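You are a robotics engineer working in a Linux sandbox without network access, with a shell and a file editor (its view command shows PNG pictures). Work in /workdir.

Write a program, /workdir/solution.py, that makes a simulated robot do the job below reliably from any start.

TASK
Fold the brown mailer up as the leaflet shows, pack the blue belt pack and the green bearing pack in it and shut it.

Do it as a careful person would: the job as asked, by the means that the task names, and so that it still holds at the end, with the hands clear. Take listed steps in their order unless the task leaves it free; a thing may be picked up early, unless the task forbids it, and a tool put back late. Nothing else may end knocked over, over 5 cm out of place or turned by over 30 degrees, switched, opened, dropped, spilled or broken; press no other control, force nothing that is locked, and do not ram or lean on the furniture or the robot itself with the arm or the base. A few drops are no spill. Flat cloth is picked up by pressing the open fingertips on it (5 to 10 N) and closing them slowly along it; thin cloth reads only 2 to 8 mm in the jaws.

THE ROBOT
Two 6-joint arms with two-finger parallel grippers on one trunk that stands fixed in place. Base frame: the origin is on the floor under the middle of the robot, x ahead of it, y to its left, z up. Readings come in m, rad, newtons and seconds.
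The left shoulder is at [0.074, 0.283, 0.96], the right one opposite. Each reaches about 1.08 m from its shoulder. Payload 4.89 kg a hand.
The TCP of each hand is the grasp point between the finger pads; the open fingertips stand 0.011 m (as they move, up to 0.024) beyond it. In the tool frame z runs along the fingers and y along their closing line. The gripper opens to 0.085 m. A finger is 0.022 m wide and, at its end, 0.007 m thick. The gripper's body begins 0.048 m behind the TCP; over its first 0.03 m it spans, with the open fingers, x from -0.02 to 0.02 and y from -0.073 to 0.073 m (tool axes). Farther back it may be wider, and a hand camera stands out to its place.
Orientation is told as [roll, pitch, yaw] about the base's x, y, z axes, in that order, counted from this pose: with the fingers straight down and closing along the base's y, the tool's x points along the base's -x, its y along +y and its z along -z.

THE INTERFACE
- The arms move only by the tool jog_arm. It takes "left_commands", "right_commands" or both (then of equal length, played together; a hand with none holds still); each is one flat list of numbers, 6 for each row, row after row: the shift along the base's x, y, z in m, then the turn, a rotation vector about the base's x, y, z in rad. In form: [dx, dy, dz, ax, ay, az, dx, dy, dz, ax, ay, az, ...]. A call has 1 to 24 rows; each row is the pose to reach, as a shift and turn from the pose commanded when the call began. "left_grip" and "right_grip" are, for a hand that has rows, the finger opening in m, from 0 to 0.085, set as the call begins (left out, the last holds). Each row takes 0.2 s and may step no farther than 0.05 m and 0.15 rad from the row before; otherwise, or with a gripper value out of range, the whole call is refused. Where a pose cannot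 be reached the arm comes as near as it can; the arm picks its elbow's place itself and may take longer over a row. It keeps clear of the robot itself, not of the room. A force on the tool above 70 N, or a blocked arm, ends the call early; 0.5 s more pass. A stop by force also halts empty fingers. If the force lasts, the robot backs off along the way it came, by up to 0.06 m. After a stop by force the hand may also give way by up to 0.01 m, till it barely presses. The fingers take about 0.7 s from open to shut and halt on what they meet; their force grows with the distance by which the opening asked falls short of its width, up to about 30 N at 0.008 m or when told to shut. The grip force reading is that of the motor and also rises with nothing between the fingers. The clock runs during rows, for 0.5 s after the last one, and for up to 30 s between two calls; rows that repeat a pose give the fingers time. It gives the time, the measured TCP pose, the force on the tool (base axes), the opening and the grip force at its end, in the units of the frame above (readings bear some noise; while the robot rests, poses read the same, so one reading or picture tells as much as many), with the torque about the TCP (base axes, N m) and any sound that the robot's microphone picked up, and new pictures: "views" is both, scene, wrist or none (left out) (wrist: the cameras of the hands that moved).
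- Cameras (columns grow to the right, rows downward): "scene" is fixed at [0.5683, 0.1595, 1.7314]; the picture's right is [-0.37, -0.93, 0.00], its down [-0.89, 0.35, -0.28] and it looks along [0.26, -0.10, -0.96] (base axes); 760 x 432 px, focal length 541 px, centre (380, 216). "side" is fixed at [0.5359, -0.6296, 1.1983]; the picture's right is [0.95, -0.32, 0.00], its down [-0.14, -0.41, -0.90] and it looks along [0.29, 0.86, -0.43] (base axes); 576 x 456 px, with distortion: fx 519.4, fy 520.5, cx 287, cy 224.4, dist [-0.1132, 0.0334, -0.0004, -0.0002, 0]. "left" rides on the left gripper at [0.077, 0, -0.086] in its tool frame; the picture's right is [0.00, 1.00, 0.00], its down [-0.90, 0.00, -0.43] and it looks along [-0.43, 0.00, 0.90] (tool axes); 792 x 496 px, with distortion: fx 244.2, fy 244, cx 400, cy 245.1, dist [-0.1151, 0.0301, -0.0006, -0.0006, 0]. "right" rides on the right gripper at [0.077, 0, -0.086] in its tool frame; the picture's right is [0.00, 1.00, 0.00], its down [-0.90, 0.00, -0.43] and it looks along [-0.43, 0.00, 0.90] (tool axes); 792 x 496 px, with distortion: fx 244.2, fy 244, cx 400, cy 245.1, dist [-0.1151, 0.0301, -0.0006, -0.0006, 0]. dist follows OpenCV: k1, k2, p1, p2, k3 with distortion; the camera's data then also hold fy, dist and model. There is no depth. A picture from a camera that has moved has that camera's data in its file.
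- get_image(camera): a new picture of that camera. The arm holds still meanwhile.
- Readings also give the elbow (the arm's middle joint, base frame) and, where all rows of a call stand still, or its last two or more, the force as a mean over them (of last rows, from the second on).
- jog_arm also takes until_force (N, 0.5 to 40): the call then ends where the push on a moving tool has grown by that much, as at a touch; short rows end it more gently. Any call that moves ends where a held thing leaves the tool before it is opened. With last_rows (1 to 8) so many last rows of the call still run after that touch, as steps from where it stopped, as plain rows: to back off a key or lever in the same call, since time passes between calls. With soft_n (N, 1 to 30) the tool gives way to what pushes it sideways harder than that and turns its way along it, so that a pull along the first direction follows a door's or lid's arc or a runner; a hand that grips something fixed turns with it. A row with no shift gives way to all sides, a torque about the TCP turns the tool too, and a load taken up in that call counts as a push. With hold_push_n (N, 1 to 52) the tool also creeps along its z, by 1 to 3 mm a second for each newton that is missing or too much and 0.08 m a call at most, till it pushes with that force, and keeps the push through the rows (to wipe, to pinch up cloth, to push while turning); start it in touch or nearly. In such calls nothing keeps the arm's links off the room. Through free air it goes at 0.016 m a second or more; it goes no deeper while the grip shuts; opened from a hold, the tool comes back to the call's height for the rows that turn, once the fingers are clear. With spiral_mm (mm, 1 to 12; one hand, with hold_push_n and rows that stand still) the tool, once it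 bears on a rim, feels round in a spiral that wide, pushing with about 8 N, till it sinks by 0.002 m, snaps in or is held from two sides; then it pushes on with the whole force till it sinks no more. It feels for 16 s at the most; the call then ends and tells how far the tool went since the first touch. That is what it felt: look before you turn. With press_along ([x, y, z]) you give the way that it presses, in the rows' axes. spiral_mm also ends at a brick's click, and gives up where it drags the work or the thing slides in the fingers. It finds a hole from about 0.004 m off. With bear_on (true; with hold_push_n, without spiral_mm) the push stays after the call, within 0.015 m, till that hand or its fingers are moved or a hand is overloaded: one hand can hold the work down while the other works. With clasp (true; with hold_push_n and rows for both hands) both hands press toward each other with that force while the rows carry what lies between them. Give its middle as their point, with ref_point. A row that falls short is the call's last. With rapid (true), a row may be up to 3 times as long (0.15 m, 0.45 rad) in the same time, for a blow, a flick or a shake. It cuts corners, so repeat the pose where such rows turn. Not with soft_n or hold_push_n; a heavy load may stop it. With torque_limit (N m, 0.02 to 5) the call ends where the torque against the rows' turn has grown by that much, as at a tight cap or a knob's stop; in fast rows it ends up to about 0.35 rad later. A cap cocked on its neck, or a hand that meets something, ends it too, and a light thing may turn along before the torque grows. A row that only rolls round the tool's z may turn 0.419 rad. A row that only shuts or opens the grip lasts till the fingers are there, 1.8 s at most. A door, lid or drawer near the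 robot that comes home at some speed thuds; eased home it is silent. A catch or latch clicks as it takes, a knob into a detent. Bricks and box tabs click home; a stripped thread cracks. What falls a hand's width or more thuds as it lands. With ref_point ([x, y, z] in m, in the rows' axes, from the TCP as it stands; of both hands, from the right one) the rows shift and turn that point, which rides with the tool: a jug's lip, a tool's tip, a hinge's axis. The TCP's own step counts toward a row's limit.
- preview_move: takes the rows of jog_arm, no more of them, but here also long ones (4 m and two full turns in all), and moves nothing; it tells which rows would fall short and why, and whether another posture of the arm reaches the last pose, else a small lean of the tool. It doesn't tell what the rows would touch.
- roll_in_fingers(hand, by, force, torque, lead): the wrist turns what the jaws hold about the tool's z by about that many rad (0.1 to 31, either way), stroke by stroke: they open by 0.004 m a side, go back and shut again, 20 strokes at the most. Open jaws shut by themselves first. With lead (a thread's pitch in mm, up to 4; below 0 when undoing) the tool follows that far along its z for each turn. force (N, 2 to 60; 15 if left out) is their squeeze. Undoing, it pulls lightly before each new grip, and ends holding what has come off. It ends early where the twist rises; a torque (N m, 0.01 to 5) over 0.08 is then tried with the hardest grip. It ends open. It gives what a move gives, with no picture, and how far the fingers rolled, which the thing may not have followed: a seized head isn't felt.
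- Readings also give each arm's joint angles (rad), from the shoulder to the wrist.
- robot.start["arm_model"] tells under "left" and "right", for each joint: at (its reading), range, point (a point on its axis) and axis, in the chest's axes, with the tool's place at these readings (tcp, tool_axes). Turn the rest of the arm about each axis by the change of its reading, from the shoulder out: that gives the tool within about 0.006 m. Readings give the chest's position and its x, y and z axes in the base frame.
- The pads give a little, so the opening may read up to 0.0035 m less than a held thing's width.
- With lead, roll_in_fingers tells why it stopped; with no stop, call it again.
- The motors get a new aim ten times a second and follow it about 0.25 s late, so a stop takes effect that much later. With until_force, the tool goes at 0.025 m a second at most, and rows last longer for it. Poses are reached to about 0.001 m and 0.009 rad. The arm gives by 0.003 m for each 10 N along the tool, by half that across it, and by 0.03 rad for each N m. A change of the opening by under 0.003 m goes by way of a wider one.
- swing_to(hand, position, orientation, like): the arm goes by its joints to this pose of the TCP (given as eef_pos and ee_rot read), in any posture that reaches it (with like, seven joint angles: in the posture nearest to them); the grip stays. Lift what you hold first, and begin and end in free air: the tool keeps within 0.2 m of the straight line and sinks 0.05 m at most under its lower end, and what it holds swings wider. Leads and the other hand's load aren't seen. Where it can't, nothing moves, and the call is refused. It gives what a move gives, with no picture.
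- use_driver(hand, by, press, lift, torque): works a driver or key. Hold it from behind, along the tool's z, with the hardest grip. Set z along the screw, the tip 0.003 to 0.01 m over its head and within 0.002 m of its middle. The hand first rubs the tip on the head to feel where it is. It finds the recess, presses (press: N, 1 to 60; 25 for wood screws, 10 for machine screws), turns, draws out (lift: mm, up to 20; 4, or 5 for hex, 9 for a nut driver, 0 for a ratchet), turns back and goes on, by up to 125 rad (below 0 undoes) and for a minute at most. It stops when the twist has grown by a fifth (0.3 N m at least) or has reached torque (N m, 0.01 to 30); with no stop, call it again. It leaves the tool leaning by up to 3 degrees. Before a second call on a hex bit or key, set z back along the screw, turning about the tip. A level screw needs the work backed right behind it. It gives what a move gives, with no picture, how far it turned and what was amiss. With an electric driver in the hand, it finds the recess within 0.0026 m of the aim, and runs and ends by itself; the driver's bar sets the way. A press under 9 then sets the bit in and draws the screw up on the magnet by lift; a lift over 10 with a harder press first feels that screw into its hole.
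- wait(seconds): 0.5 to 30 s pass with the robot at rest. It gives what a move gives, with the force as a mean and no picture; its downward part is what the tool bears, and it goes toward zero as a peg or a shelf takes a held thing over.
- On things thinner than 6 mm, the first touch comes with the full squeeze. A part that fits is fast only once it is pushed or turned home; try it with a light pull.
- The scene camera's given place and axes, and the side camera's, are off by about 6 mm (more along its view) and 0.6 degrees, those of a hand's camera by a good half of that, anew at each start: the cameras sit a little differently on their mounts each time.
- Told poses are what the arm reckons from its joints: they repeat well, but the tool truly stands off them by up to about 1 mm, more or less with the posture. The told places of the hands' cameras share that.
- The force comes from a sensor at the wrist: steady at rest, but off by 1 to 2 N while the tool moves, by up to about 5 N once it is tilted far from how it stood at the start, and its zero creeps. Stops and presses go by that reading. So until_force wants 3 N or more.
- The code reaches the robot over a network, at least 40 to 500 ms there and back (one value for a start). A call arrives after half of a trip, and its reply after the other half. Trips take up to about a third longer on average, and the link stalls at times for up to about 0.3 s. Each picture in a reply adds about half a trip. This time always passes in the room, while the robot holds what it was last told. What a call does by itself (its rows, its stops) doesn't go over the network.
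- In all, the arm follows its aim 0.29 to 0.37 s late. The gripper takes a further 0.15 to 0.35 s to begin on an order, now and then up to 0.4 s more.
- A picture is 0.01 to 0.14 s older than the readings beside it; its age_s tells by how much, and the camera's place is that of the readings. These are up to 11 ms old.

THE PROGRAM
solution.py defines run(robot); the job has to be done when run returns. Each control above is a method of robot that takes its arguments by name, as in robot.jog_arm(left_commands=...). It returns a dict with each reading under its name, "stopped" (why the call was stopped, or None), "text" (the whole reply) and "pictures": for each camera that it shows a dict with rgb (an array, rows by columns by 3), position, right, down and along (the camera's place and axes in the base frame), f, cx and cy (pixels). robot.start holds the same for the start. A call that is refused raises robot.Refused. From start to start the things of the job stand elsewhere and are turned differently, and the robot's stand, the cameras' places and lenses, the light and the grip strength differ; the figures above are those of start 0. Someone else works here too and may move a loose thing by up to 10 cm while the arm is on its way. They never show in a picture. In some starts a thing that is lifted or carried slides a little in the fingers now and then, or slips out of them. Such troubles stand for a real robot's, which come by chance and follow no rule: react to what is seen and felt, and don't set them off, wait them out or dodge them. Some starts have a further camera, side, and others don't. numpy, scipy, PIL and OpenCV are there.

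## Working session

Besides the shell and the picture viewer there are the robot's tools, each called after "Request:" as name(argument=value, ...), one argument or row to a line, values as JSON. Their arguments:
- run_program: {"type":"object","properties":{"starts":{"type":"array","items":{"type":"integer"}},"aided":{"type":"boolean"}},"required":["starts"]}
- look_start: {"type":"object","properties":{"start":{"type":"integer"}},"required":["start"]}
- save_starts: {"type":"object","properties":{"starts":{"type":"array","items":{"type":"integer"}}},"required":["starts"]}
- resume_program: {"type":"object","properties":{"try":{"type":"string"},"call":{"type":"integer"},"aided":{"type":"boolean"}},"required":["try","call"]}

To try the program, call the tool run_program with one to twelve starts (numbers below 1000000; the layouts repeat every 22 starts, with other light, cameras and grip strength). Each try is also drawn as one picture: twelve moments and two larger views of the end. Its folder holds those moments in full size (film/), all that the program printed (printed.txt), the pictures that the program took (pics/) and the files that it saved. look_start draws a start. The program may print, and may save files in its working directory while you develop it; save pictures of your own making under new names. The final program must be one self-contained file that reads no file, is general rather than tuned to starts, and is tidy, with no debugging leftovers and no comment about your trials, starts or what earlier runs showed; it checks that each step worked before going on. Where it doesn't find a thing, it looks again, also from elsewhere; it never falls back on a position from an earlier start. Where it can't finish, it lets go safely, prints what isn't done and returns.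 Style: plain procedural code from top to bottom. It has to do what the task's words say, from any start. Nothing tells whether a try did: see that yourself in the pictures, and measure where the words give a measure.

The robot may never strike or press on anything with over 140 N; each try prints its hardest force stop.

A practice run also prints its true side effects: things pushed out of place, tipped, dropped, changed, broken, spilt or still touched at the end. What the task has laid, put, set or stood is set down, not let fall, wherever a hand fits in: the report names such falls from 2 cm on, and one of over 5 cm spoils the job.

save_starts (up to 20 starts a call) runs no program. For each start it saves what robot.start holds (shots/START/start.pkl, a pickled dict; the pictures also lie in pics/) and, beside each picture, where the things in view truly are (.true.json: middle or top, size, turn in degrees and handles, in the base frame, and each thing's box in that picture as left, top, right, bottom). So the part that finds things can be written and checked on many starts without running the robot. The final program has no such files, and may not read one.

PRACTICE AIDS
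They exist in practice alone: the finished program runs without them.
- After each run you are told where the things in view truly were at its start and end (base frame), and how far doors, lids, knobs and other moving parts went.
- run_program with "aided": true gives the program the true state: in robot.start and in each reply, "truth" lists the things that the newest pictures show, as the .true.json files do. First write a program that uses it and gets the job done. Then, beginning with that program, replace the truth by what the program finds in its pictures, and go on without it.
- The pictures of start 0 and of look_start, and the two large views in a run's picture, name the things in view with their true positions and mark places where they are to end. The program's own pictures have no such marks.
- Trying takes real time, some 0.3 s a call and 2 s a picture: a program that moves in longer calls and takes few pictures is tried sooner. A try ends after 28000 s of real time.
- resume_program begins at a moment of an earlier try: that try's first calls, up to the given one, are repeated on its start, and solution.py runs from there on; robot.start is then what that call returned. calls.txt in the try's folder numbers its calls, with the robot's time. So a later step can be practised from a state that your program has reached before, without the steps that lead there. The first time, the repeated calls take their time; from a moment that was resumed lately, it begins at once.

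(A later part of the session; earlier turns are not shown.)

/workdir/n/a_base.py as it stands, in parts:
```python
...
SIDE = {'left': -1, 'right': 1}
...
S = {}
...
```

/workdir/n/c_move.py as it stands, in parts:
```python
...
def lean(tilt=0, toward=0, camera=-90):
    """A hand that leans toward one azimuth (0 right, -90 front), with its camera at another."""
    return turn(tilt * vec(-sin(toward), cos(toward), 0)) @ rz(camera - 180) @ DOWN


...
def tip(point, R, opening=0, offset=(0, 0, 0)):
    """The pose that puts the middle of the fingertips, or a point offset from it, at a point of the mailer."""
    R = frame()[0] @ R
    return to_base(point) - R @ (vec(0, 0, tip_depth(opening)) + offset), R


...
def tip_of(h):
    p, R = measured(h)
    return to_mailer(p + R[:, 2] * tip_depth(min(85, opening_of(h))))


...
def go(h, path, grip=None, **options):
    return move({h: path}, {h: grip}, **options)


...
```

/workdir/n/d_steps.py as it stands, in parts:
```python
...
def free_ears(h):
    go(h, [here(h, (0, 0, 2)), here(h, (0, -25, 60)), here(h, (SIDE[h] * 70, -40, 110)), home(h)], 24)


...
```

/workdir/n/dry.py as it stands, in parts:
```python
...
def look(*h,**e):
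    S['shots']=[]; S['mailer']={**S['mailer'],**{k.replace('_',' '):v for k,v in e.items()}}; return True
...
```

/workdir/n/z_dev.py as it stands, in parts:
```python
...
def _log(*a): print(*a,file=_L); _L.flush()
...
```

```bash
cd /workdir; sed -n '/== fold_all_ears/,$p' runs/061_start149/log.txt | cut -c1-230 | tail -62; echo; grep -h -A6 "== prepare_sides" runs/05[3-6]*/log.txt runs/04*/log.txt 2>/dev/null | grep hold_ears | awk '{ $1="";$2=""; print}' | cut -c1-120 | awk 'NR%4==3||NR%4==2' | head -50
```

```text
#50 111s fold_ear R(179.7 48.4 106.3) F(-1 2 -2) w0.0/33 
   LOOK #51 fold_ears ok=1 a=0.74 (637 94 -90.8) off(-1.1 -0.4 0.9 t0) front=70 back=63 lfe=-7(-0) lbe=-4(0) lw=18 rw=52(47)
#52 112s ease/free_base L(-34.8 12.9 8.0) F(-1 0 0) w44.3/0 
#53 115s free_base L(-200.7 0.7 135.1) F(-0 -0 0) w0.0/33 
   LOOK #55 fold_all_ears ok=1 a=0.75 (635 94 -90.3) off(-0.2 0.6 0.3 t0) lfe=-7(-0) lbe=-4(-0) lw=18 rw=52(49)
#56 120s hold_base R(32.4 19.5 10.2) F(-0 0 0) w40.0/0 
#57 122s bear/hold_base R(32.4 19.6 2.5) F(0 1 1) w40.0/0 TOUCH
#58 124s pres/hold_base R(31.7 19.5 2.1) F(4 -6 24) w41.5/6 
#59 127s fold_ear L(-126.1 -90.8 14.5) F(0 -1 -1) w0.0/33 
#60 130s fold_ear L(-60.0 -44.3 32.0) F(-2 -0 -0) w0.0/33 
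#61 133s fold_ear L(-180.5 -44.7 109.9) F(-0 -1 -0) w0.0/33 
   LOOK #62 fold_ears ok=1 a=0.95 (635 94 -89.9) off(-0.7 1.7 -0.1 t0) front=66 back=63 rw=52(49)
#63 137s fold_ear L(-127.2 92.8 11.6) F(-1 -1 -1) w0.0/34 
#64 141s fold_ear L(-60.9 47.3 32.8) F(-1 -2 0) w0.0/33 
#65 145s fold_ear L(-180.8 45.4 109.9) F(-1 -1 -0) w0.0/33 
   LOOK #66 fold_ears ok=1 a=0.92 (635 93 -90.1) off(-2.0 1.5 0.2 t0) front=66 back=64 lw=50(47) rw=52(49)
#67 149s lift L(-188.1 -46.4 -24.6) F(0 -0 1) w0.0/33 
#68 152s lift L(-117.9 -39.0 93.5) F(-1 -0 -0) w0.0/33 
#69 156s lift L(-219.8 -19.1 135.3) F(-1 -1 0) w0.0/32 
   LOOK #70 lift_side ok=1 a=0.91 (636 95 -90.4) off(0.0 1.8 -0.1 t0) front=66 back=64 rw=52(49)
#71 161s right_walls L(-77.2 101.2 42.3) F(-0 -1 -1) w0.0/33 
#72 162s right_walls L(-78.5 69.7 43.3) F(-1 8 -1) w0.0/33 
#73 165s right_walls L(-180.3 101.0 110.4) F(-0 -1 -1) w0.0/34 
#74 168s right_walls L(-76.6 -99.2 42.5) F(0 -1 -0) w0.0/33 
#75 170s right_walls L(-76.8 -65.9 42.3) F(-0 -5 2) w0.0/32 
#76 172s right_walls L(-180.2 -99.1 109.4) F(0 -1 -1) w0.0/33 
#77 174s right_walls L(-200.4 0.7 134.7) F(-1 -0 1) w0.0/33 
#78 176s ease/free_base R(33.4 19.2 5.7) F(0 -0 -1) w44.3/0 
#79 179s free_base R(199.8 0.2 135.3) F(-0 1 -0) w0.0/31 
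   LOOK #81 fold_all_ears ok=1 a=0.83 (636 95 -90.0) off(-0.6 2.3 0.0 t0) lo=36 lw=50 rw=52
== prepare_sides call 81 edge -100.6 26.8 0.5
#82 182s hold_ears R(92.7 11.7 27.3) F(-2 2 1) w26.0/0   >#83 off(-0.7 2.0 0.1 t0) front=78 back=70 lw=50 rw=52
#84 184s hold_ears R(90.7 12.2 26.8) F(-2 3 0) w3.1/35   >#85 off(-2.0 2.0 0.1 t0) front=77 back=70 lw=50 rw=52
#86 186s hold_ears R(89.7 12.5 24.6) F(-1 3 -0) w3.1/36 TOUCH  >#87 off(-1.0 7.0 0.1 t0) front=80 back=83 lw=50 rw=52
#88 188s hold_ears R(90.9 12.1 23.5) F(-2 2 0) w3.1/36   >#89 off(0.3 7.0 0.1 t1) front=80 back=83 lw=50 rw=52
#90 191s free_ears R(199.9 0.4 135.7) F(-0 -1 1) w23.9/0 
   LOOK #92 hold_ears ok=1 a=0.87 (641 94 -90.1) off(-0.8 2.1 0.1 t0) lo=35 lw=50 rw=52
#93 195s hold_ears R(92.7 14.4 28.1) F(-1 2 -1) w26.0/0   >#94 off(-0.9 1.8 0.2 t0) front=78 back=71 lw=50 rw=52
#95 197s hold_ears R(90.4 14.7 27.6) F(-2 3 -0) w3.1/35   >#96 off(-1.9 3.9 -1.1 t0) front=77 back=70 lw=50 rw=52
#97 199s hold_ears R(89.7 15.3 24.8) F(-1 2 -0) w2.8/35 TOUCH  >#98 off(-1.2 5.8 -0.9 t1) front=79 back=77 lw=50 rw=52
#99 200s hold_ears R(90.9 14.7 24.0) F(-2 3 -0) w2.8/36   >#100 off(0.3 5.4 -0.5 t1) front=79 back=77 lw=50 rw=52
#101 204s free_ears R(199.7 0.7 135.5) F(0 -0 -0) w23.9/0 
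   LOOK #103 hold_ears ok=1 a=0.87 (644 93 -90.8) off(-0.8 2.1 -0.1 t0) lo=34 lw=50 rw=52
#104 207s hold_ears R(92.7 8.7 27.6) F(-2 2 -0) w26.0/0   >#105 off(-0.8 2.0 0.2 t0) front=78 back=71 lw=50 rw=52
#106 209s hold_ears R(90.9 9.0 27.6) F(-2 3 0) w3.1/35   >#107 off(-2.3 0.5 0.9 t0) front=77 back=70 lw=50 rw=52
#108 211s hold_ears R(90.4 10.1 24.5) F(-2 3 0) w3.1/36 TOUCH  >#109 off(-0.6 7.5 0.9 t0) front=82 back=88 lw=50 rw=52
#110 213s hold_ears R(90.4 10.5 24.8) F(-2 3 0) w3.1/35   >#111 off(-0.6 8.4 0.6 t1) front=82 back=88 lw=50 rw=52
#112 216s free_ears R(199.4 1.1 136.2) F(-0 1 1) w23.9/0 
   LOOK #114 hold_ears ok=1 a=0.84 (650 92 -90.9) off(-0.9 2.1 0.3 t0) lo=33 lw=50 rw=52
#115 220s hold_ears R(92.3 12.0 27.9) F(-2 2 0) w26.0/0   >#116 off(-0.9 1.9 0.2 t0) front=78 back=71 lw=50 rw=52
#117 222s hold_ears R(91.0 12.0 28.2) F(-2 2 -0) w3.1/37   >#118 off(-1.9 1.8 -0.1 t0) front=77 back=70 lw=50 rw=52
#119 224s hold_ears R(89.7 12.8 26.1) F(-1 2 1) w3.1/36 TOUCH  >#120 off(-1.3 7.8 0.4 t0) front=79 back=84 lw=50 rw=52
#121 225s hold_ears R(90.8 12.6 25.3) F(-2 2 0) w3.1/37   >#122 off(-0.0 7.9 0.2 t1) front=79 back=84 lw=50 rw=52
#123 228s free_ears R(199.6 0.7 135.4) F(-0 0 -0) w23.9/0 
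   LOOK #125 hold_ears ok=1 a=0.89 (632 89 -92.3) off(-0.5 1.3 0.1 t0) lo=31 lw=50 rw=52
GIVE UP GiveUp('the long walls could not be set upright')
off(-0.5 1.3 0.1 t0) lo=31 lw=50 rw=52
#129 232s let_go L(-206.9 -2.9 136.8) F(-1 0 0) w20.1/0 
#130 238s let_go L(-206.0 -22.7 257.2) F(-0 0 1) w20.1/0 
#131 240s let_go R(195.9 23.3 139.0) F(-1 0 1) w44.0/0 
#132 246s let_go R(196.4 3.4 259.4) F(0 1 0) w44.0/0 
END cpu 15

  hold_ears R(91.0 11.1 26.6) F(-1 -1 1) w3.3/39
  hold_ears R(89.3 9.9 9.7) F(-1 -3 17) w2.6/38
  hold_ears R(93.0 11.3 27.6) F(-1 -0 1) w26.1/0
  hold_ears R(91.8 11.1 27.0) F(-1 0 1) w3.3/39
  hold_ears ok=1 a=0.94 (645 152 -89.6) off(0.4 -0.7 0.0 t0) front=86 back=90 lw=50 rfe=90(80) rw=52
```

```bash
cd /workdir; for f in runs/04*/log.txt runs/05*/log.txt; do grep -H " hold_ears [LR]" $f | sed -n 2,4p | awk -v f=$f '{ $1=""; printf "%s |", $0} END {if (NR) print f}' | sed 's/hold_ears//g; s/runs.//; s/.log.txt//'; done | cut -c1-190 | tail -50; sed -n '/^def play/,/^def both/p' n/c_move.py
```

```text
 200s  R(91.9 10.4 27.5) F(-2 -2 -1) w3.2 | 202s  R(90.9 9.2 8.6) F(-1 -5 16) w3.2 | 204s  R(91.0 8.3 9.1) F(-3 -1 3) w3.2 |043_start10
 196s  R(90.9 11.8 26.5) F(-2 -3 -1) w3.2 | 198s  R(90.0 10.3 9.4) F(-1 -4 15) w3.2 | 200s  R(90.2 9.2 9.2) F(-3 -2 1) w3.2 |043_start14
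 184s  R(91.1 12.4 26.7) F(-2 1 -1) w3.2 | 186s  R(89.9 10.7 9.1) F(-1 -2 16) w3.2 | 188s  R(90.9 10.2 9.3) F(-1 2 3) w3.2 |043_start15
 176s  R(90.9 11.7 26.3) F(0 -1 -1) w3.2 | 178s  R(90.1 10.2 10.6) F(0 -6 18) w2.9 | 180s  R(90.7 9.8 11.1) F(-0 0 2) w2.9 |043_start16
 203s  R(90.4 11.4 26.9) F(1 -1 -0) w3.2 | 206s  R(90.3 10.4 9.0) F(1 -2 17) w3.2 | 207s  R(90.8 9.7 8.9) F(1 1 2) w3.2 |043_start17
 177s  R(91.1 11.6 26.3) F(-1 0 0) w3.3 | 179s  R(90.1 10.6 9.1) F(1 -3 18) w2.6 | 181s  R(91.0 10.2 9.3) F(-2 1 3) w3.3 |043_start2
 173s  R(91.1 11.5 27.1) F(2 1 0) w3.2 | 175s  R(90.8 9.8 8.2) F(4 -2 16) w3.2 | 177s  R(90.9 8.7 8.3) F(-0 2 4) w2.7 |043_start20
 175s  R(90.2 11.8 26.0) F(-0 0 -0) w3.2 | 177s  R(89.3 10.5 8.6) F(0 -2 17) w3.2 | 178s  R(90.4 10.0 8.6) F(-2 0 3) w3.2 |043_start21
 207s  R(91.2 12.1 26.7) F(0 0 1) w3.2 | 210s  R(89.6 9.9 9.3) F(2 -7 19) w3.2 | 212s  R(90.0 9.8 9.5) F(-1 1 2) w3.2 |043_start6
 174s  R(90.8 12.0 27.3) F(-1 0 0) w3.2/28 | 176s  R(90.1 10.1 9.4) F(-1 -4 17) w2.9/28 | 178s  R(90.8 10.2 9.6) F(-2 1 3) w3.2/28 |047_start23
 181s  R(91.2 11.6 26.6) F(-1 -0 1) w3.1/27 | 183s  R(90.3 11.1 9.2) F(1 -4 19) w2.7/27 | 184s  R(91.1 10.9 9.6) F(-2 1 4) w3.1/27 |047_start25
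 190s  R(91.1 11.2 26.6) F(1 -0 0) w3.2/18 | 192s  R(90.5 10.2 8.9) F(0 -1 17) w3.2/18 | 194s  R(91.0 9.1 9.0) F(-1 -0 3) w3.2/18 |047_start26
 194s  R(91.0 11.9 26.5) F(-0 -1 -0) w3.2/22 | 196s  R(90.1 10.6 9.8) F(1 -4 18) w2.8/22 | 198s  R(90.6 9.6 9.9) F(-0 -0 3) w3.2/22 |047_start27
 178s  R(90.5 11.8 26.2) F(-0 0 1) w3.2/16 | 180s  R(90.0 10.7 9.0) F(1 -4 18) w3.2/16 | 181s  R(90.1 10.6 9.2) F(-2 1 4) w3.2/16 |047_start29
 188s  R(91.7 11.7 27.5) F(-1 -1 -0) w3.1/26 | 190s  R(90.0 10.2 9.1) F(0 -4 18) w2.9/26 | 192s  R(90.9 9.9 9.2) F(-2 1 2) w3.1/26 |047_start30
 170s  R(91.0 11.4 26.5) F(1 1 -1) w3.2/32 | 172s  R(89.7 10.3 9.0) F(2 -3 19) w2.8/32 | 174s  R(90.2 10.0 9.2) F(1 2 2) w3.2/32 |047_start32
 186s  R(90.6 11.6 27.6) F(1 1 -0) w3.1/39 | 188s  R(88.8 11.6 24.2) F(-1 1 -0) w3.1/39 TOUCH | 189s  R(88.3 10.2 23.9) F(0 1 -0) w2.8/39 |047_start33
 202s  R(90.3 11.5 26.6) F(-2 -1 1) w3.0/36 | 204s  R(88.4 11.9 23.6) F(-1 -1 1) w2.7/36 TOUCH | 206s  R(88.7 10.6 24.2) F(-1 -1 1) w2.7/36 |047_start35
 201s  R(90.5 11.3 26.4) F(1 -2 1) w3.2/28 | 204s  R(90.0 10.3 8.7) F(1 -6 18) w3.2/28 | 206s  R(90.2 10.0 9.0) F(-1 0 3) w2.8/28 |047_start39
 180s  R(91.4 12.0 27.4) F(-1 -1 1) w3.2/34 | 183s  R(90.3 10.5 8.3) F(1 -3 16) w3.2/34 | 184s  R(91.0 9.5 8.8) F(0 -1 4) w2.8/34 |047_start40
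 196s  R(91.3 12.1 26.3) F(1 0 0) w3.1/29 | 198s  R(90.5 10.5 10.2) F(1 -3 20) w2.9/28 | 200s  R(90.8 9.9 10.5) F(1 2 3) w2.9/29 |047_start41
 235s  R(88.7 13.9 24.4) F(1 2 2) w3.2/21 | 237s  R(89.7 13.6 9.0) F(-0 -1 19) w2.9/21 | 239s  R(89.7 15.6 8.8) F(1 -0 5) w3.2/21 |050_start34
 246s  R(88.6 13.6 23.6) F(1 0 2) w3.2/22 | 248s  R(89.5 13.2 8.9) F(1 -2 22) w2.9/22 | 250s  R(89.7 13.8 8.8) F(1 -3 10) w3.2/22 |050_start9
 199s  R(91.4 10.4 26.6) F(1 1 1) w3.2/19 | 201s  R(90.8 9.1 8.9) F(0 -3 17) w3.2/19 | 203s  R(91.6 7.8 9.0) F(-0 2 3) w3.2/19 |051_start101
 179s  R(90.4 11.7 26.9) F(-2 -2 2) w3.1/40 | 181s  R(89.7 9.7 9.3) F(-3 -8 19) w2.9/39 | 183s  R(90.1 9.6 9.5) F(-4 -1 4) w2.9/40 |051_start102
 182s  R(90.3 11.7 27.0) F(-1 -0 2) w3.2/19 | 184s  R(90.4 10.1 9.0) F(2 -5 18) w3.2/19 | 185s  R(90.7 9.5 9.0) F(-0 -1 3) w2.9/19 |051_start103
 174s  R(91.0 12.1 27.8) F(-1 3 1) w2.9/33 | 177s  R(90.4 9.2 8.6) F(-1 2 2) w2.9/33 stopped in row 7 (right hand): the force on the tool passed its limit at 70 N (the readings are from afte
 180s  R(90.4 11.7 27.2) F(-0 2 -2) w3.2/20 | 182s  R(89.8 10.4 8.8) F(0 -2 16) w3.2/20 | 184s  R(90.3 10.1 9.1) F(-1 3 1) w3.2/20 |051_start105
 184s  R(91.0 11.4 26.8) F(-0 0 0) w3.3/38 | 186s  R(90.1 10.8 8.9) F(1 -4 15) w2.6/38 | 188s  R(90.8 10.4 9.0) F(-0 -0 3) w3.3/38 |051_start106
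 188s  R(91.5 10.4 26.7) F(1 -1 0) w2.7/32 | 191s  R(89.8 9.4 9.6) F(1 -4 18) w2.7/32 | 192s  R(91.1 8.2 10.0) F(1 -0 3) w2.7/32 |051_start107
 180s  R(90.8 11.3 27.6) F(0 -1 1) w3.0/22 | 182s  R(89.9 9.5 8.9) F(1 -7 18) w3.0/22 | 184s  R(90.7 9.1 8.9) F(-2 -0 3) w3.0/22 |051_start108
 195s  R(91.6 11.7 26.2) F(1 1 -0) w3.1/19 | 197s  R(90.4 10.4 9.1) F(3 -4 18) w2.8/18 | 199s  R(90.8 10.0 9.2) F(-0 2 2) w2.8/18 |051_start109
 203s  R(90.3 11.7 26.6) F(2 -0 -1) w2.9/23 | 205s  R(89.3 10.5 8.9) F(2 -4 16) w2.9/23 | 207s  R(90.6 10.4 8.8) F(-1 1 1) w3.3/23 |051_start110
 202s  R(91.5 12.6 26.9) F(-1 0 1) w3.2/37 | 204s  R(91.2 10.2 8.8) F(0 -4 17) w2.7/37 | 206s  R(91.4 10.1 9.5) F(-2 1 3) w2.7/36 |051_start111
 204s  R(91.3 10.9 26.9) F(0 -2 2) w3.2/27 | 207s  R(90.3 9.8 8.8) F(1 -7 18) w3.2/27 | 208s  R(91.0 8.1 9.0) F(-0 -2 4) w3.2/28 |052_start112
 178s  R(90.8 11.1 27.0) F(2 -1 -1) w3.3/25 | 180s  R(90.1 9.4 8.9) F(3 -7 17) w3.3/26 | 181s  R(90.7 8.4 8.8) F(1 -0 1) w3.3/26 |052_start113
 190s  R(90.9 11.0 27.0) F(2 -1 0) w3.2/22 | 193s  R(90.7 10.3 8.8) F(2 -4 17) w3.2/22 | 194s  R(91.0 9.4 8.7) F(1 -1 3) w3.2/22 |052_start114
 185s  R(90.9 11.2 26.6) F(0 -0 2) w3.0/22 | 188s  R(89.7 10.1 8.9) F(1 -4 18) w3.0/21 | 189s  R(90.5 9.0 8.9) F(0 1 5) w3.0/21 |052_start115
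 192s  R(90.5 11.5 27.1) F(-2 -1 2) w3.2/38 | 195s  R(89.7 9.2 9.1) F(-2 -8 20) w2.8/38 | 196s  R(90.5 8.6 9.4) F(-3 -1 5) w2.8/38 |052_start116
 185s  R(90.7 11.9 26.7) F(1 -1 0) w3.2/19 | 187s  R(89.7 10.7 8.7) F(2 -6 16) w3.2/19 | 189s  R(90.1 10.4 9.0) F(1 0 3) w3.2/19 |052_start117
 176s  R(91.3 11.0 27.8) F(-1 -0 1) w3.2/28 | 179s  R(90.5 9.9 9.1) F(-0 -3 16) w3.2/28 | 180s  R(91.6 8.5 9.3) F(-1 0 2) w3.2/29 |052_start118
 252s  R(89.5 13.8 23.6) F(-0 -4 -1) w3.1/36 | 254s  R(90.6 12.7 8.8) F(-1 -4 0) w3.1/36 TOUCH | 256s  R(90.8 13.9 8.8) F(-1 -5 2) w3.1/36 |052_start119
 188s  R(91.1 11.6 26.9) F(2 -1 1) w3.2/34 | 190s  R(89.8 10.3 8.7) F(2 -6 19) w2.9/34 | 192s  R(90.6 10.3 9.3) F(-0 -1 4) w3.2/34 |052_start120
 176s  R(90.5 12.0 27.2) F(1 -0 0) w3.2/26 | 178s  R(89.5 10.3 10.4) F(-0 -3 19) w2.8/26 | 179s  R(90.4 10.1 10.4) F(-1 1 3) w3.2/26 |052_start121
 229s  R(89.3 14.6 23.6) F(-1 -1 -1) w3.2/36 | 232s  R(90.5 13.0 8.9) F(-3 -5 18) w3.2/36 | 233s  R(90.4 14.8 8.8) F(-1 -5 5) w3.2/36 |052_start122
 188s  R(91.0 10.8 27.5) F(-1 0 2) w3.2/32 | 190s  R(90.2 10.0 9.2) F(-1 -2 17) w2.9/32 | 191s  R(91.1 8.7 9.5) F(-2 0 3) w2.9/32 |052_start123
 175s  R(91.0 11.1 26.6) F(-1 -1 1) w3.3/39 | 177s  R(89.3 9.9 9.7) F(-1 -3 17) w2.6/38 | 178s  R(90.3 9.1 10.0) F(-1 0 4) w2.6/39 |055_start137
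 240s  R(88.1 14.2 24.0) F(-2 -0 1) w3.2/17 | 242s  R(89.2 13.0 9.2) F(-3 -5 22) w3.2/17 | 243s  R(89.2 13.5 9.4) F(-2 -3 8) w3.2/17 |055_start141
 244s  R(89.1 14.4 23.7) F(1 -0 -1) w3.3/18 | 246s  R(89.6 13.6 8.6) F(-0 -3 18) w3.3/19 | 247s  R(89.5 14.7 8.7) F(1 -4 6) w3.3/20 |055_start144
 176s  R(91.8 11.1 27.0) F(-1 0 1) w3.3/39 | 178s  R(89.3 8.9 9.4) F(-0 -7 18) w3.3/39 | 179s  R(90.5 8.1 9.6) F(-2 1 3) w2.6/39 |056_start137
def play(rows, **options):
    """One call of jog_arm with these poses. Gives why it was stopped, and how many rows it has dealt with."""
    commands = {}
    for h, poses in rows.items():
        p0, R0 = S['aim'][h]
        commands[h + '_commands'] = [float(v) for p, R in poses
                                     for v in np.r_[(p - p0) / 1000, np.radians(rotvec_of(R @ R0.T))]]
    reply = S['reply'] = S['robot'].jog_arm(**commands, **options)
    S['clicks'] += reply['text'].count('click')
    stopped, guarded = reply['stopped'] or '', 'until_force' in options
    short = re.search(r'out of reach.*?row (\d+).*?short by ([\d.]+) m and ([\d.]+) rad', reply['text'])
    overloaded = 'passed its limit' in stopped
    for h, poses in rows.items():
        S['aim'][h], done = stopping_point(h, [S['aim'][h]] + poses) if stopped else (poses[-1], len(poses))
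        if short or overloaded or 'the measured one' in stopped and not guarded:
            S['aim'][h] = measured(h)
    if overloaded and not guarded or 'blocked' in stopped:
        raise GiveUp('an arm ran into something')
    if short and (float(short[2]) > 0.012 or float(short[3]) > 0.1):
        raise GiveUp('a pose was out of reach')
    return ('', int(short[1])) if short else (stopped, done)


def move(paths, grips=None, step=40, pause=1, carrying=False, **options):
    """Move the hands along their paths. False if a touch, or the loss of what is carried, ended it."""
    rows = rows_along({h: p if isinstance(p, list) else [p] for h, p in paths.items()}, step, pause)
    grips = {h + '_grip': float(w) / 1000 for h, w in (grips or {}).items() if w is not None}
    while any(rows.values()):
        stopped, done = play({h: r[:24] for h, r in rows.items()}, **grips, **options)
        if stopped and (carrying or 'left the tool' not in stopped):
            return False
        rows, grips = {h: r[done:] for h, r in rows.items()}, {}
        if any(rows.values()):
            rows = rows_along(rows, step, 0)
    return True


def go(h, path, grip=None, **options):
    return move({h: path}, {h: grip}, **options)


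def both(path_of, grip=None, **options):
```

```bash
cd /workdir; python3 - <<'EOF'
import cv2,numpy as np
ims=[cv2.imread('runs/061_start149/d%03d_right.png'%n) for n in (83,85,87,89)]
ims=[cv2.resize(i[120:440,200:600],(640,512)) for i in ims]
cv2.imwrite('/tmp/m.png',np.vstack([np.hstack(ims[:2]),np.hstack(ims[2:])]))
EOF
```

```text
(no output)
```

View /tmp/m.png

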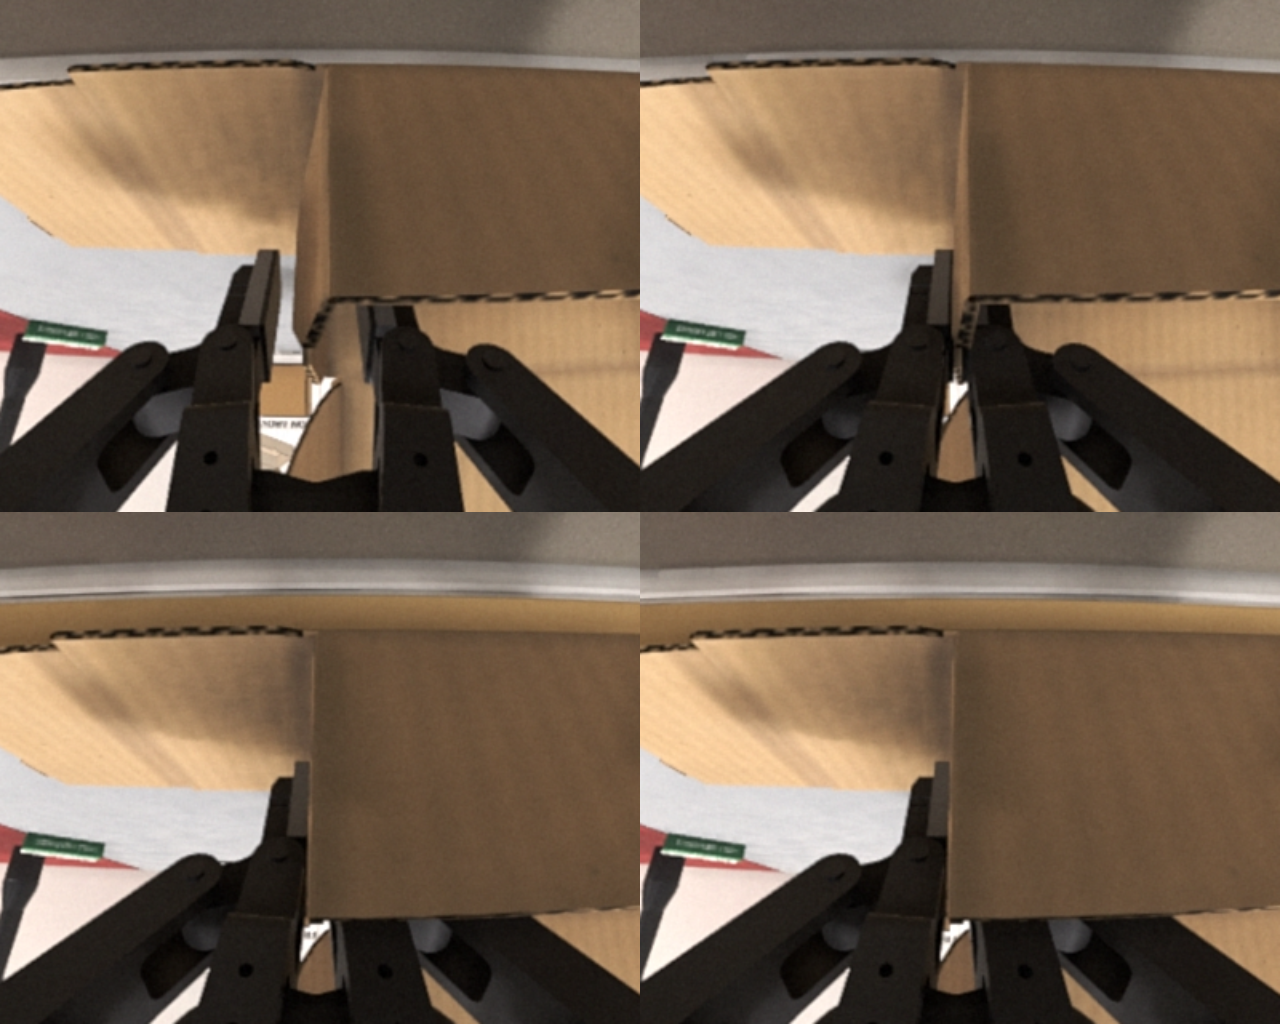

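```bash
cd /workdir; cat > /tmp/x1.py <<'EOF'

def hold_ears(h):
    jaws = lambda x, y, z: tip((SIDE[h] * x, y, z), lean(35, -90))
    for grip in (0, 0.3):
        y = 11.5
        go(h, [jaws(150, -40, 120), jaws(94, -20, 80), jaws(93, y, 27)], 26)
        go(h, jaws(91, y, 27), grip, pause=3)
        for z in range(25, 7, -2):
            go(h, jaws(91, y - (27 - z) / 27, z), step=5)
            if S['reply'][h + '_force'][2] > 45: break
        free_ears(h)
        S['mailer'] = {**S['mailer'], 'front': 80.0, 'back': 72.0}
        look()
    raise SystemExit
EOF
./mk watch=hold_ears stop=roll_left resume=061_start149:prepare_sides x=/tmp/x1.py
```

```text
UNDEFINED _AID in jog_arm
UNDEFINED _AID in _look
resume 061_start149 call 81
```

Request:
resume_program(
  try="061_start149",
  call=81,
  aided=true,
)

```text
start 149: the program ran to its end; ended at 222 s after 50 calls; force stops 0; side effects: none; picture: runs/062_start149/film.png
truly, at the start (base frame, m): brown mailer middle [0.767, 0.057, 0.741], turned -119.0 degrees; blue belt pack middle [0.936, 0.29, 0.748], turned 0.0 degrees; brown mailer inside top [0.77, 0.055, 0.743], turned -119.0 degrees; green bearing pack middle [0.927, -0.266, 0.748], turned 49.0 degrees; brown mailer right inner wall middle [0.675, -0.106, 0.741], turned to 0.0 degrees (shut 90.0, open 0.0); brown mailer right wall top middle [0.691, -0.078, 0.741], turned to 0.0 degrees (shut 90.0, open 0.0); brown mailer right outer wall middle [0.706, -0.05, 0.741], turned to -0.0 degrees (shut 90.0, open 0.0); brown mailer right front ear middle [0.637, -0.002, 0.741], turned to -0.0 degrees (shut 90.0, open 0.0); brown mailer left front ear middle [0.749, 0.198, 0.741], turned to -0.0 degrees (shut 90.0, open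 0.0); brown mailer right back ear middle [0.784, -0.085, 0.741], turned to 0.0 degrees (shut 90.0, open 0.0); brown mailer front wall middle [0.692, 0.099, 0.741], turned to 0.0 degrees (shut 90.0, open 0.0); green cloth middle [0.738, -0.449, 0.755], its own corners [[0.784, -0.405, 0.741], [0.672, -0.436, 0.741], [0.655, -0.507, 0.741], [0.863, -0.476, 0.741]], 30% lying open
truly, at the end (base frame, m): brown mailer middle [0.639, 0.098, 0.741], turned -90.0 degrees; blue belt pack middle [0.936, 0.29, 0.748], turned 0.0 degrees; brown mailer inside top [0.643, 0.098, 0.743], turned -90.0 degrees; green bearing pack middle [0.927, -0.266, 0.748], turned 49.0 degrees; brown mailer left inner wall middle [0.64, 0.267, 0.796], turned to 1.1 degrees (shut 90.0, open 0.0); brown mailer left wall top middle [0.639, 0.242, 0.777], turned to 1.1 degrees (shut 90.0, open 0.0); brown mailer left lid wing middle [0.719, 0.194, 0.854], turned to 49.8 degrees (shut 90.0, open 0.0); brown mailer right lid wing middle [0.717, 0.003, 0.854], turned to 52.4 degrees (shut 90.0, open 0.0); brown mailer right inner wall middle [0.637, -0.088, 0.742], turned to -0.0 degrees (shut 90.0, open 0.0); brown mailer left outer wall middle [0.639, 0.215, 0.758], turned to 35.3 degrees (shut 90.0, open 0.0); brown mailer right wall top middle [0.638, -0.057, 0.742], turned to 0.0 degrees (shut 90.0, open 0.0); brown mailer left back ear middle [0.682, 0.192, 0.776], turned to 81.3 degrees (shut 90.0, open 0.0); brown mailer left front ear middle [0.601, 0.191, 0.774], turned to 83.3 degrees (shut 90.0, open 0.0); brown mailer right front ear middle [0.6, 0.005, 0.774], turned to 81.1 degrees (shut 90.0, open 0.0); brown mailer right back ear middle [0.68, 0.005, 0.776], turned to 82.5 degrees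 (shut 90.0, open 0.0); brown mailer right outer wall middle [0.638, -0.024, 0.742], turned to 0.5 degrees (shut 90.0, open 0.0)
truly, parts that move: brown mailer right inner wall turns from 90 (shut) to 0 (open) degrees: 0 at the start, 0 to 0 on the way, -0 at the end; brown mailer right wall top turns from 90 (shut) to 0 (open) degrees: 0 at the start, 0 to 0.1 on the way, 0 at the end; brown mailer right outer wall turns from 90 (shut) to 0 (open) degrees: -0 at the start, -0 to 0.5 on the way, 0.5 at the end; brown mailer right front ear turns from 90 (shut) to 0 (open) degrees: -0 at the start, -14.1 to 156.9 on the way, 81.1 at the end; brown mailer left front ear turns from 90 (shut) to 0 (open) degrees: -0 at the start, -14.1 to 160.8 on the way, 83.3 at the end; brown mailer right back ear turns from 90 (shut) to 0 (open) degrees: 0 at the start, -17.4 to 159.7 on the way, 82.5 at the end; brown mailer front wall turns from 90 (shut) to 0 (open) degrees: 0 at the start, -0.7 to 140.4 on the way, 79 at the end; brown mailer left outer wall turns from 90 (shut) to 0 (open) degrees: -0 at the start, -0 to 81.4 on the way, 35.3 at the end
```

```bash
cd /workdir; cut -c1-200 runs/062_start149/log.txt
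```

```text
== prepare_sides call 81 edge -100.6 26.8 0.5
#82 182s hold_ears R(92.8 11.7 27.2) F(-2 3 0) w26.0/0   >#83 off(-0.7 2.0 0.1 t0) front=78 back=70 lw=50 rw=52
#84 184s hold_ears R(90.8 11.8 27.0) F(-1 3 1) w3.1/35   >#85 off(-2.0 2.0 0.1 t0) front=77 back=69 lw=50 rw=52
#86 185s hold_ears R(90.7 11.8 27.0) F(-2 2 5) w3.1/36   >#87 off(-2.0 2.0 0.1 t0) front=77 back=69 lw=50 rw=52
#88 187s hold_ears R(90.4 11.8 27.0) F(-1 2 8) w3.1/36   >#89 off(-2.0 2.0 0.1 t0) front=77 back=69 lw=50 rw=52
#90 188s hold_ears R(90.1 11.7 26.8) F(-1 1 12) w3.1/36   >#91 off(-2.0 2.0 0.1 t0) front=77 back=70 lw=50 rw=52
#92 189s hold_ears R(90.0 11.6 26.6) F(-2 -0 15) w3.1/36   >#93 off(-2.0 2.0 0.1 t0) front=77 back=70 lw=50 rw=52
#94 191s hold_ears R(90.0 11.7 26.2) F(-2 0 17) w3.1/36   >#95 off(-2.0 2.0 0.1 t0) front=78 back=70 lw=50 rw=52
#96 192s hold_ears R(89.7 10.9 25.5) F(-2 -1 21) w3.1/36   >#97 off(-2.0 2.0 0.1 t0) front=78 back=71 lw=50 rw=52
#98 194s hold_ears R(89.2 10.5 24.7) F(-1 -4 23) w3.1/36   >#99 off(-2.0 2.0 0.1 t0) front=78 back=72 lw=50 rw=52
#100 195s hold_ears R(88.8 9.8 23.3) F(-1 -5 24) w3.1/36   >#101 off(-2.0 2.0 0.1 t0) front=78 back=74 lw=50 rw=52
#102 196s hold_ears R(89.2 8.9 21.7) F(-2 -7 25) w3.1/36   >#103 off(-2.0 2.6 -0.1 t0) front=79 back=76 lw=50 rw=52
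#104 200s free_ears R(200.0 0.2 135.1) F(-1 1 0) w23.9/0 
   LOOK #106 hold_ears ok=1 a=0.87 (636 96 -90.2) off(-0.7 1.9 0.2 t0) lo=36 lw=50 rw=52
#107 203s hold_ears R(92.5 11.8 26.9) F(-1 2 1) w26.0/0   >#108 off(-0.8 2.2 0.1 t0) front=78 back=71 lw=50 rw=52
#109 205s hold_ears R(90.5 12.0 26.4) F(-2 2 0) w3.1/36   >#110 off(-2.0 2.3 -0.2 t0) front=77 back=70 lw=50 rw=52
#111 206s hold_ears R(90.4 12.0 26.5) F(-2 2 4) w3.1/36   >#112 off(-2.0 2.3 -0.2 t0) front=77 back=70 lw=50 rw=52
#113 208s hold_ears R(90.2 12.0 26.5) F(-1 2 6) w3.1/36   >#114 off(-2.0 2.3 -0.2 t0) front=77 back=70 lw=50 rw=52
#115 209s hold_ears R(89.9 12.2 26.5) F(-1 4 10) w3.1/36   >#116 off(-2.0 2.3 -0.2 t0) front=77 back=70 lw=50 rw=52
#117 211s hold_ears R(90.1 12.0 26.1) F(-2 3 13) w3.1/36   >#118 off(-2.0 2.3 -0.2 t0) front=78 back=71 lw=50 rw=52
#119 212s hold_ears R(89.8 11.6 25.7) F(-2 0 17) w3.1/36   >#120 off(-2.0 2.3 -0.2 t0) front=78 back=71 lw=50 rw=52
#121 214s hold_ears R(89.5 11.4 25.5) F(-2 -1 21) w3.1/35   >#122 off(-2.0 2.3 -0.2 t0) front=78 back=72 lw=50 rw=52
#123 215s hold_ears R(89.6 10.7 24.3) F(-1 -2 23) w3.1/36   >#124 off(-2.0 2.3 -0.2 t0) front=78 back=73 lw=50 rw=52
#125 216s hold_ears R(89.3 10.0 22.8) F(-2 -3 23) w3.1/36   >#126 off(-2.0 2.3 -0.2 t0) front=78 back=75 lw=50 rw=52
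#127 218s hold_ears R(88.9 9.3 21.5) F(-1 -4 25) w3.1/35   >#128 off(-2.0 2.3 -0.2 t0) front=79 back=77 lw=50 rw=52
#129 221s free_ears R(200.1 -0.6 134.9) F(0 -1 0) w23.9/0 
   LOOK #131 hold_ears ok=1 a=0.87 (636 97 -90.5) off(-1.0 2.2 0.2 t0) lo=35 lw=50 rw=52
END cpu 3
```

```bash
cd /workdir; cat > /tmp/x1.py <<'EOF'

def hold_ears(h):
    jaws = lambda x, y, z: tip((SIDE[h] * x, y, z), lean(35, -90))
    for grip, mode in ((1.2, 'g'), (2.2, 'g'), (0, 'rep'), (0, 'push'), (0, 'slow')):
        y = 11.5
        _log('--- mode', grip, mode)
        go(h, [jaws(150, -40, 120), jaws(94, -20, 80), jaws(93, y, 27)], 26)
        go(h, jaws(91, y, 27), grip, pause=3)
        if mode == 'g':
            go(h, jaws(91, y - 1, 0), step=5, until_force=36)
        elif mode == 'rep':
            for _ in range(4):
                if go(h, jaws(91, y - 1, 0), step=5, until_force=36) or tip_of(h)[2] < 14: break
        elif mode == 'push':
            go(h, [jaws(91, y, 27)], pause=10, hold_push_n=42, press_along=[0, 0, -1])
        else:
            go(h, jaws(91, y - 1, 6), step=3, pause=2)
            go(h, jaws(91, y - 1, 0), step=1.5, pause=2)
            go(h, jaws(91, y - 1, -4), step=1, pause=2)
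        _, y, z = tip_of(h)
        go(h, jaws(91, y - 1, z - 1), step=4)
        free_ears(h)
        S['mailer'] = {**S['mailer'], 'front': 80.0, 'back': 72.0}
        look()
    raise SystemExit
EOF
./mk watch=hold_ears stop=roll_left resume=061_start149:prepare_sides x=/tmp/x1.py; sed -n '/^def rows_along/,/^def play/p;/^def press/,/^def ease_off/p' n/c_move.py
```

```text
UNDEFINED _AID in jog_arm
UNDEFINED _AID in _look
resume 061_start149 call 81
def rows_along(paths, step, pause):
    """Cut the hands' paths into rows of equal number."""
    rows = {h: [S['aim'][h]] for h in paths}
    for i in range(max(map(len, paths.values()))):
        legs = {h: (rows[h][-1], path[min(i, len(path) - 1)]) for h, path in paths.items()}
        count = max(max(np.linalg.norm(b[0] - a[0]) / step, np.linalg.norm(rotvec_of(b[1] @ a[1].T)) / 8)
                    for a, b in legs.values())
        count = max(1, int(np.ceil(count - 1e-6)))
        for h, (a, b) in legs.items():
            rows[h] += [between(a, b, k / count) for k in range(1, count + 1)]
    return {h: r[1:] + r[-1:] * pause for h, r in rows.items()}


def stopping_point(h, poses):
    """The aim at which a move along these poses was stopped, and the row in which that lies."""
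    p = measured(h)[0]
    spots = []
    for a, b in zip(poses, poses[1:]):
        d = b[0] - a[0]
        spots.append(between(a, b, np.clip((p - a[0]) @ d / max(d @ d, 1e-9), 0, 1)))
    i = int(np.argmin([np.linalg.norm(spot[0] - p) for spot in spots]))
    return (spots[i] if np.linalg.norm(spots[i][0] - p) < 3 else measured(h)), i


def play(rows, **options):
def press(h, force, grip=None, pause=5):
    """Press straight down with this force, and keep it up until the hand is next moved."""
    go(h, here(h), grip, pause=pause, hold_push_n=force, bear_on=True, press_along=[0, 0, -1])
    S['aim'][h] = measured(h)


def bear_down(h, force):
    """Lower the hand onto what is just under it and hold that down."""
    if go(h, here(h, (0, 0, -25)), until_force=4, pause=0):
        raise GiveUp('nothing was under the hand that should hold the mailer')
    press(h, force)


def ease_off(h, grip=None, by=(0, 0, 16)):
```

Request:
resume_program(
  try="061_start149",
  call=81,
  aided=true,
)

```text
start 149: the program ran to its end; ended at 249 s after 50 calls; force stops 1, the hardest at 76 N; side effects: none; picture: runs/063_start149/film.png
truly, at the start (base frame, m): brown mailer middle [0.767, 0.057, 0.741], turned -119.0 degrees; blue belt pack middle [0.936, 0.29, 0.748], turned 0.0 degrees; brown mailer inside top [0.77, 0.055, 0.743], turned -119.0 degrees; green bearing pack middle [0.927, -0.266, 0.748], turned 49.0 degrees; brown mailer right inner wall middle [0.675, -0.106, 0.741], turned to 0.0 degrees (shut 90.0, open 0.0); brown mailer right wall top middle [0.691, -0.078, 0.741], turned to 0.0 degrees (shut 90.0, open 0.0); brown mailer right outer wall middle [0.706, -0.05, 0.741], turned to -0.0 degrees (shut 90.0, open 0.0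); brown mailer right front ear middle [0.637, -0.002, 0.741], turned to -0.0 degrees (shut 90.0, open 0.0); brown mailer left front ear middle [0.749, 0.198, 0.741], turned to -0.0 degrees (shut 90.0, open 0.0); brown mailer right back ear middle [0.784, -0.085, 0.741], turned to 0.0 degrees (shut 90.0, open 0.0); brown mailer front wall middle [0.692, 0.099, 0.741], turned to 0.0 degrees (shut 90.0, open 0.0); green cloth middle [0.738, -0.449, 0.755], its own corners [[0.784, -0.405, 0.741], [0.672, -0.436, 0.741], [0.655, -0.507, 0.741], [0.863, -0.476, 0.741]], 30% lying open
truly, at the end (base frame, m): brown mailer middle [0.661, 0.095, 0.741], turned -90.0 degrees; blue belt pack middle [0.936, 0.29, 0.748], turned 0.0 degrees; brown mailer inside top [0.665, 0.095, 0.743], turned -90.0 degrees; green bearing pack middle [0.927, -0.266, 0.748], turned 49.0 degrees; brown mailer right front ear middle [0.622, 0.002, 0.774], turned to 81.0 degrees (shut 90.0, open 0.0); brown mailer front wall middle [0.598, 0.096, 0.77], turned to 77.6 degrees (shut 90.0, open 0.0); brown mailer right lid wing middle [0.739, -0.001, 0.855], turned to 52.3 degrees (shut 90.0, open 0.0); brown mailer right back ear middle [0.703, 0.001, 0.776], turned to 82.4 degrees (shut 90.0, open 0.0); brown mailer right outer wall middle [0.66, -0.028, 0.741], turned to -0.0 degrees (shut 90.0, open 0.0); brown mailer right wall top middle [0.66, -0.06, 0.742], turned to 0.1 degrees (shut 90.0, open 0.0); brown mailer right inner wall middle [0.66, -0.092, 0.742], turned to 0.1 degrees (shut 90.0, open 0.0); brown mailer lid middle [0.755, 0.094, 0.848], turned to 0.0 degrees (shut 90.0, open 0.0); brown mailer back wall middle [0.727, 0.094, 0.769], turned to 70.7 degrees (shut 90.0, open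 0.0); brown mailer tuck flap middle [0.782, 0.094, 0.924], turned to -0.0 degrees (shut 90.0, open 0.0); brown mailer left front ear middle [0.624, 0.188, 0.774], turned to 83.1 degrees (shut 90.0, open 0.0); brown mailer left lid wing middle [0.741, 0.19, 0.854], turned to 49.6 degrees (shut 90.0, open 0.0)
truly, parts that move: brown mailer right inner wall turns from 90 (shut) to 0 (open) degrees: 0 at the start, 0 to 0.1 on the way, 0.1 at the end; brown mailer right wall top turns from 90 (shut) to 0 (open) degrees: 0 at the start, 0 to 0.1 on the way, 0.1 at the end; brown mailer right outer wall turns from 90 (shut) to 0 (open) degrees: -0 at the start, -0 to 0.7 on the way, -0 at the end; brown mailer right front ear turns from 90 (shut) to 0 (open) degrees: -0 at the start, -0 to 90.6 on the way, 81 at the end; brown mailer left front ear turns from 90 (shut) to 0 (open) degrees: -0 at the start, -0 to 83.4 on the way, 83.1 at the end; brown mailer right back ear turns from 90 (shut) to 0 (open) degrees: 0 at the start, 0 to 90.4 on the way, 82.4 at the end; brown mailer front wall turns from 90 (shut) to 0 (open) degrees: 0 at the start, 0 to 88.4 on the way, 77.6 at the end; brown mailer left inner wall turns from 90 (shut) to 0 (open) degrees: 1.3 at the start, 1.1 to 1.3 on the way, 1.1 at the end
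The mailer is not folded, packed or shut: an arm ran into something.
```

```bash
cd /workdir; cut -c1-200 runs/063_start149/log.txt
```

```text
== prepare_sides call 81 edge -100.6 26.8 0.5
--- mode 1.2 g
#82 182s hold_ears R(92.6 11.6 27.0) F(-2 2 1) w26.0/0   >#83 off(-0.7 2.0 0.1 t0) front=78 back=70 lw=50 rw=52
#84 184s hold_ears R(90.6 11.8 26.6) F(-2 3 0) w3.1/36   >#85 off(-2.0 2.0 0.1 t0) front=77 back=70 lw=50 rw=52
#86 186s hold_ears R(90.2 10.7 8.5) F(-2 2 0) w3.1/36 TOUCH  >#87 off(-0.7 8.0 0.1 t0) front=80 back=91 lw=50 rw=52
#88 188s hold_ears R(90.4 10.1 8.5) F(-2 4 2) w3.1/36   >#89 off(-0.7 7.6 -0.1 t0) front=80 back=91 lw=50 rw=52
#90 191s free_ears R(199.0 -0.2 135.0) F(0 0 0) w23.9/0 
   LOOK #92 hold_ears ok=1 a=0.85 (641 95 -90.0) off(-0.6 1.8 0.0 t0) lo=34 lw=50 rw=52
--- mode 2.2 g
#93 196s hold_ears R(92.1 11.2 27.7) F(-1 3 -0) w26.0/0   >#94 off(-0.7 2.1 -0.1 t0) front=78 back=71 lw=50 rw=52
#95 198s hold_ears R(89.9 11.5 27.7) F(-2 3 2) w3.1/12   >#96 off(-2.0 2.1 -0.1 t0) front=78 back=71 lw=50 rw=52
#97 201s hold_ears R(90.0 10.8 9.0) F(-0 0 18) w3.1/12   >#98 off(-1.0 10.1 -0.1 t0) front=81 back=92 lw=50 rw=52
#99 202s hold_ears R(90.0 10.2 8.9) F(-2 4 3) w3.1/12   >#100 off(-1.0 9.1 -0.1 t0) front=80 back=92 lw=50 rw=52
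#101 206s free_ears R(199.6 0.3 134.7) F(-0 -0 -1) w23.9/0 
   LOOK #103 hold_ears ok=1 a=0.86 (648 95 -90.2) off(-0.9 2.0 0.2 t0) lo=33 lw=50 rw=52
--- mode 0 rep
#104 209s hold_ears R(91.9 11.4 27.3) F(-2 3 1) w26.0/0   >#105 off(-1.0 1.7 0.3 t0) front=78 back=71 lw=50 rw=52
#106 211s hold_ears R(90.1 11.8 27.5) F(-2 2 0) w3.1/36   >#107 off(-2.7 1.7 0.3 t0) front=77 back=70 lw=50 rw=52
#108 214s hold_ears R(89.5 11.8 24.5) F(-2 2 0) w3.1/36 TOUCH  >#109 off(-1.8 7.7 0.3 t1) front=80 back=88 lw=50 rw=52
#110 216s hold_ears R(89.3 11.6 12.2) F(-1 0 21) w2.8/36   >#111 off(-0.8 8.3 0.1 t0) front=81 back=88 lw=50 rw=52
#112 218s hold_ears R(89.6 11.8 12.5) F(-1 3 3) w3.1/36   >#113 off(-0.8 8.6 0.0 t1) front=81 back=89 lw=50 rw=52
#114 221s free_ears R(198.8 0.3 135.5) F(0 -0 -0) w23.9/0 
   LOOK #116 hold_ears ok=1 a=0.85 (653 95 -90.4) off(-0.8 1.8 0.4 t0) lo=29 lw=50 rw=52
--- mode 0 push
#117 224s hold_ears R(91.7 11.8 28.3) F(-2 2 0) w26.0/0   >#118 off(-0.7 2.2 0.1 t0) front=78 back=71 lw=50 rw=52
#119 226s hold_ears R(90.2 11.8 27.7) F(-2 3 1) w3.1/36   >#120 off(-3.2 1.3 0.2 t0) front=77 back=70 lw=50 rw=52
#121 229s hold_ears R(88.9 10.3 8.7) F(1 -6 42) w3.1/36   >#122 off(-1.5 7.0 -0.1 t0) front=88 back=92 lw=50 rw=52
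#123 231s hold_ears R(89.0 11.1 8.6) F(-1 1 6) w3.1/36 stopped in row 5 (right hand): the force on the tool passed its limit at 76 N (the readings are from after the stop); the commanded pose is now t
GIVE UP GiveUp('an arm ran into something')
off(-1.5 8.0 -0.2 t1) front=88 back=92 lw=50 rw=52
#128 235s let_go L(-200.8 -16.2 137.1) F(-0 -1 0) w20.1/0 
#129 241s let_go L(-200.7 -37.0 257.4) F(-1 0 0) w20.1/0 
#130 243s let_go R(88.8 11.2 9.2) F(-2 2 -0) w22.9/0 
#131 249s let_go R(89.0 -38.3 119.1) F(-1 2 0) w22.9/0 
END cpu 3
```

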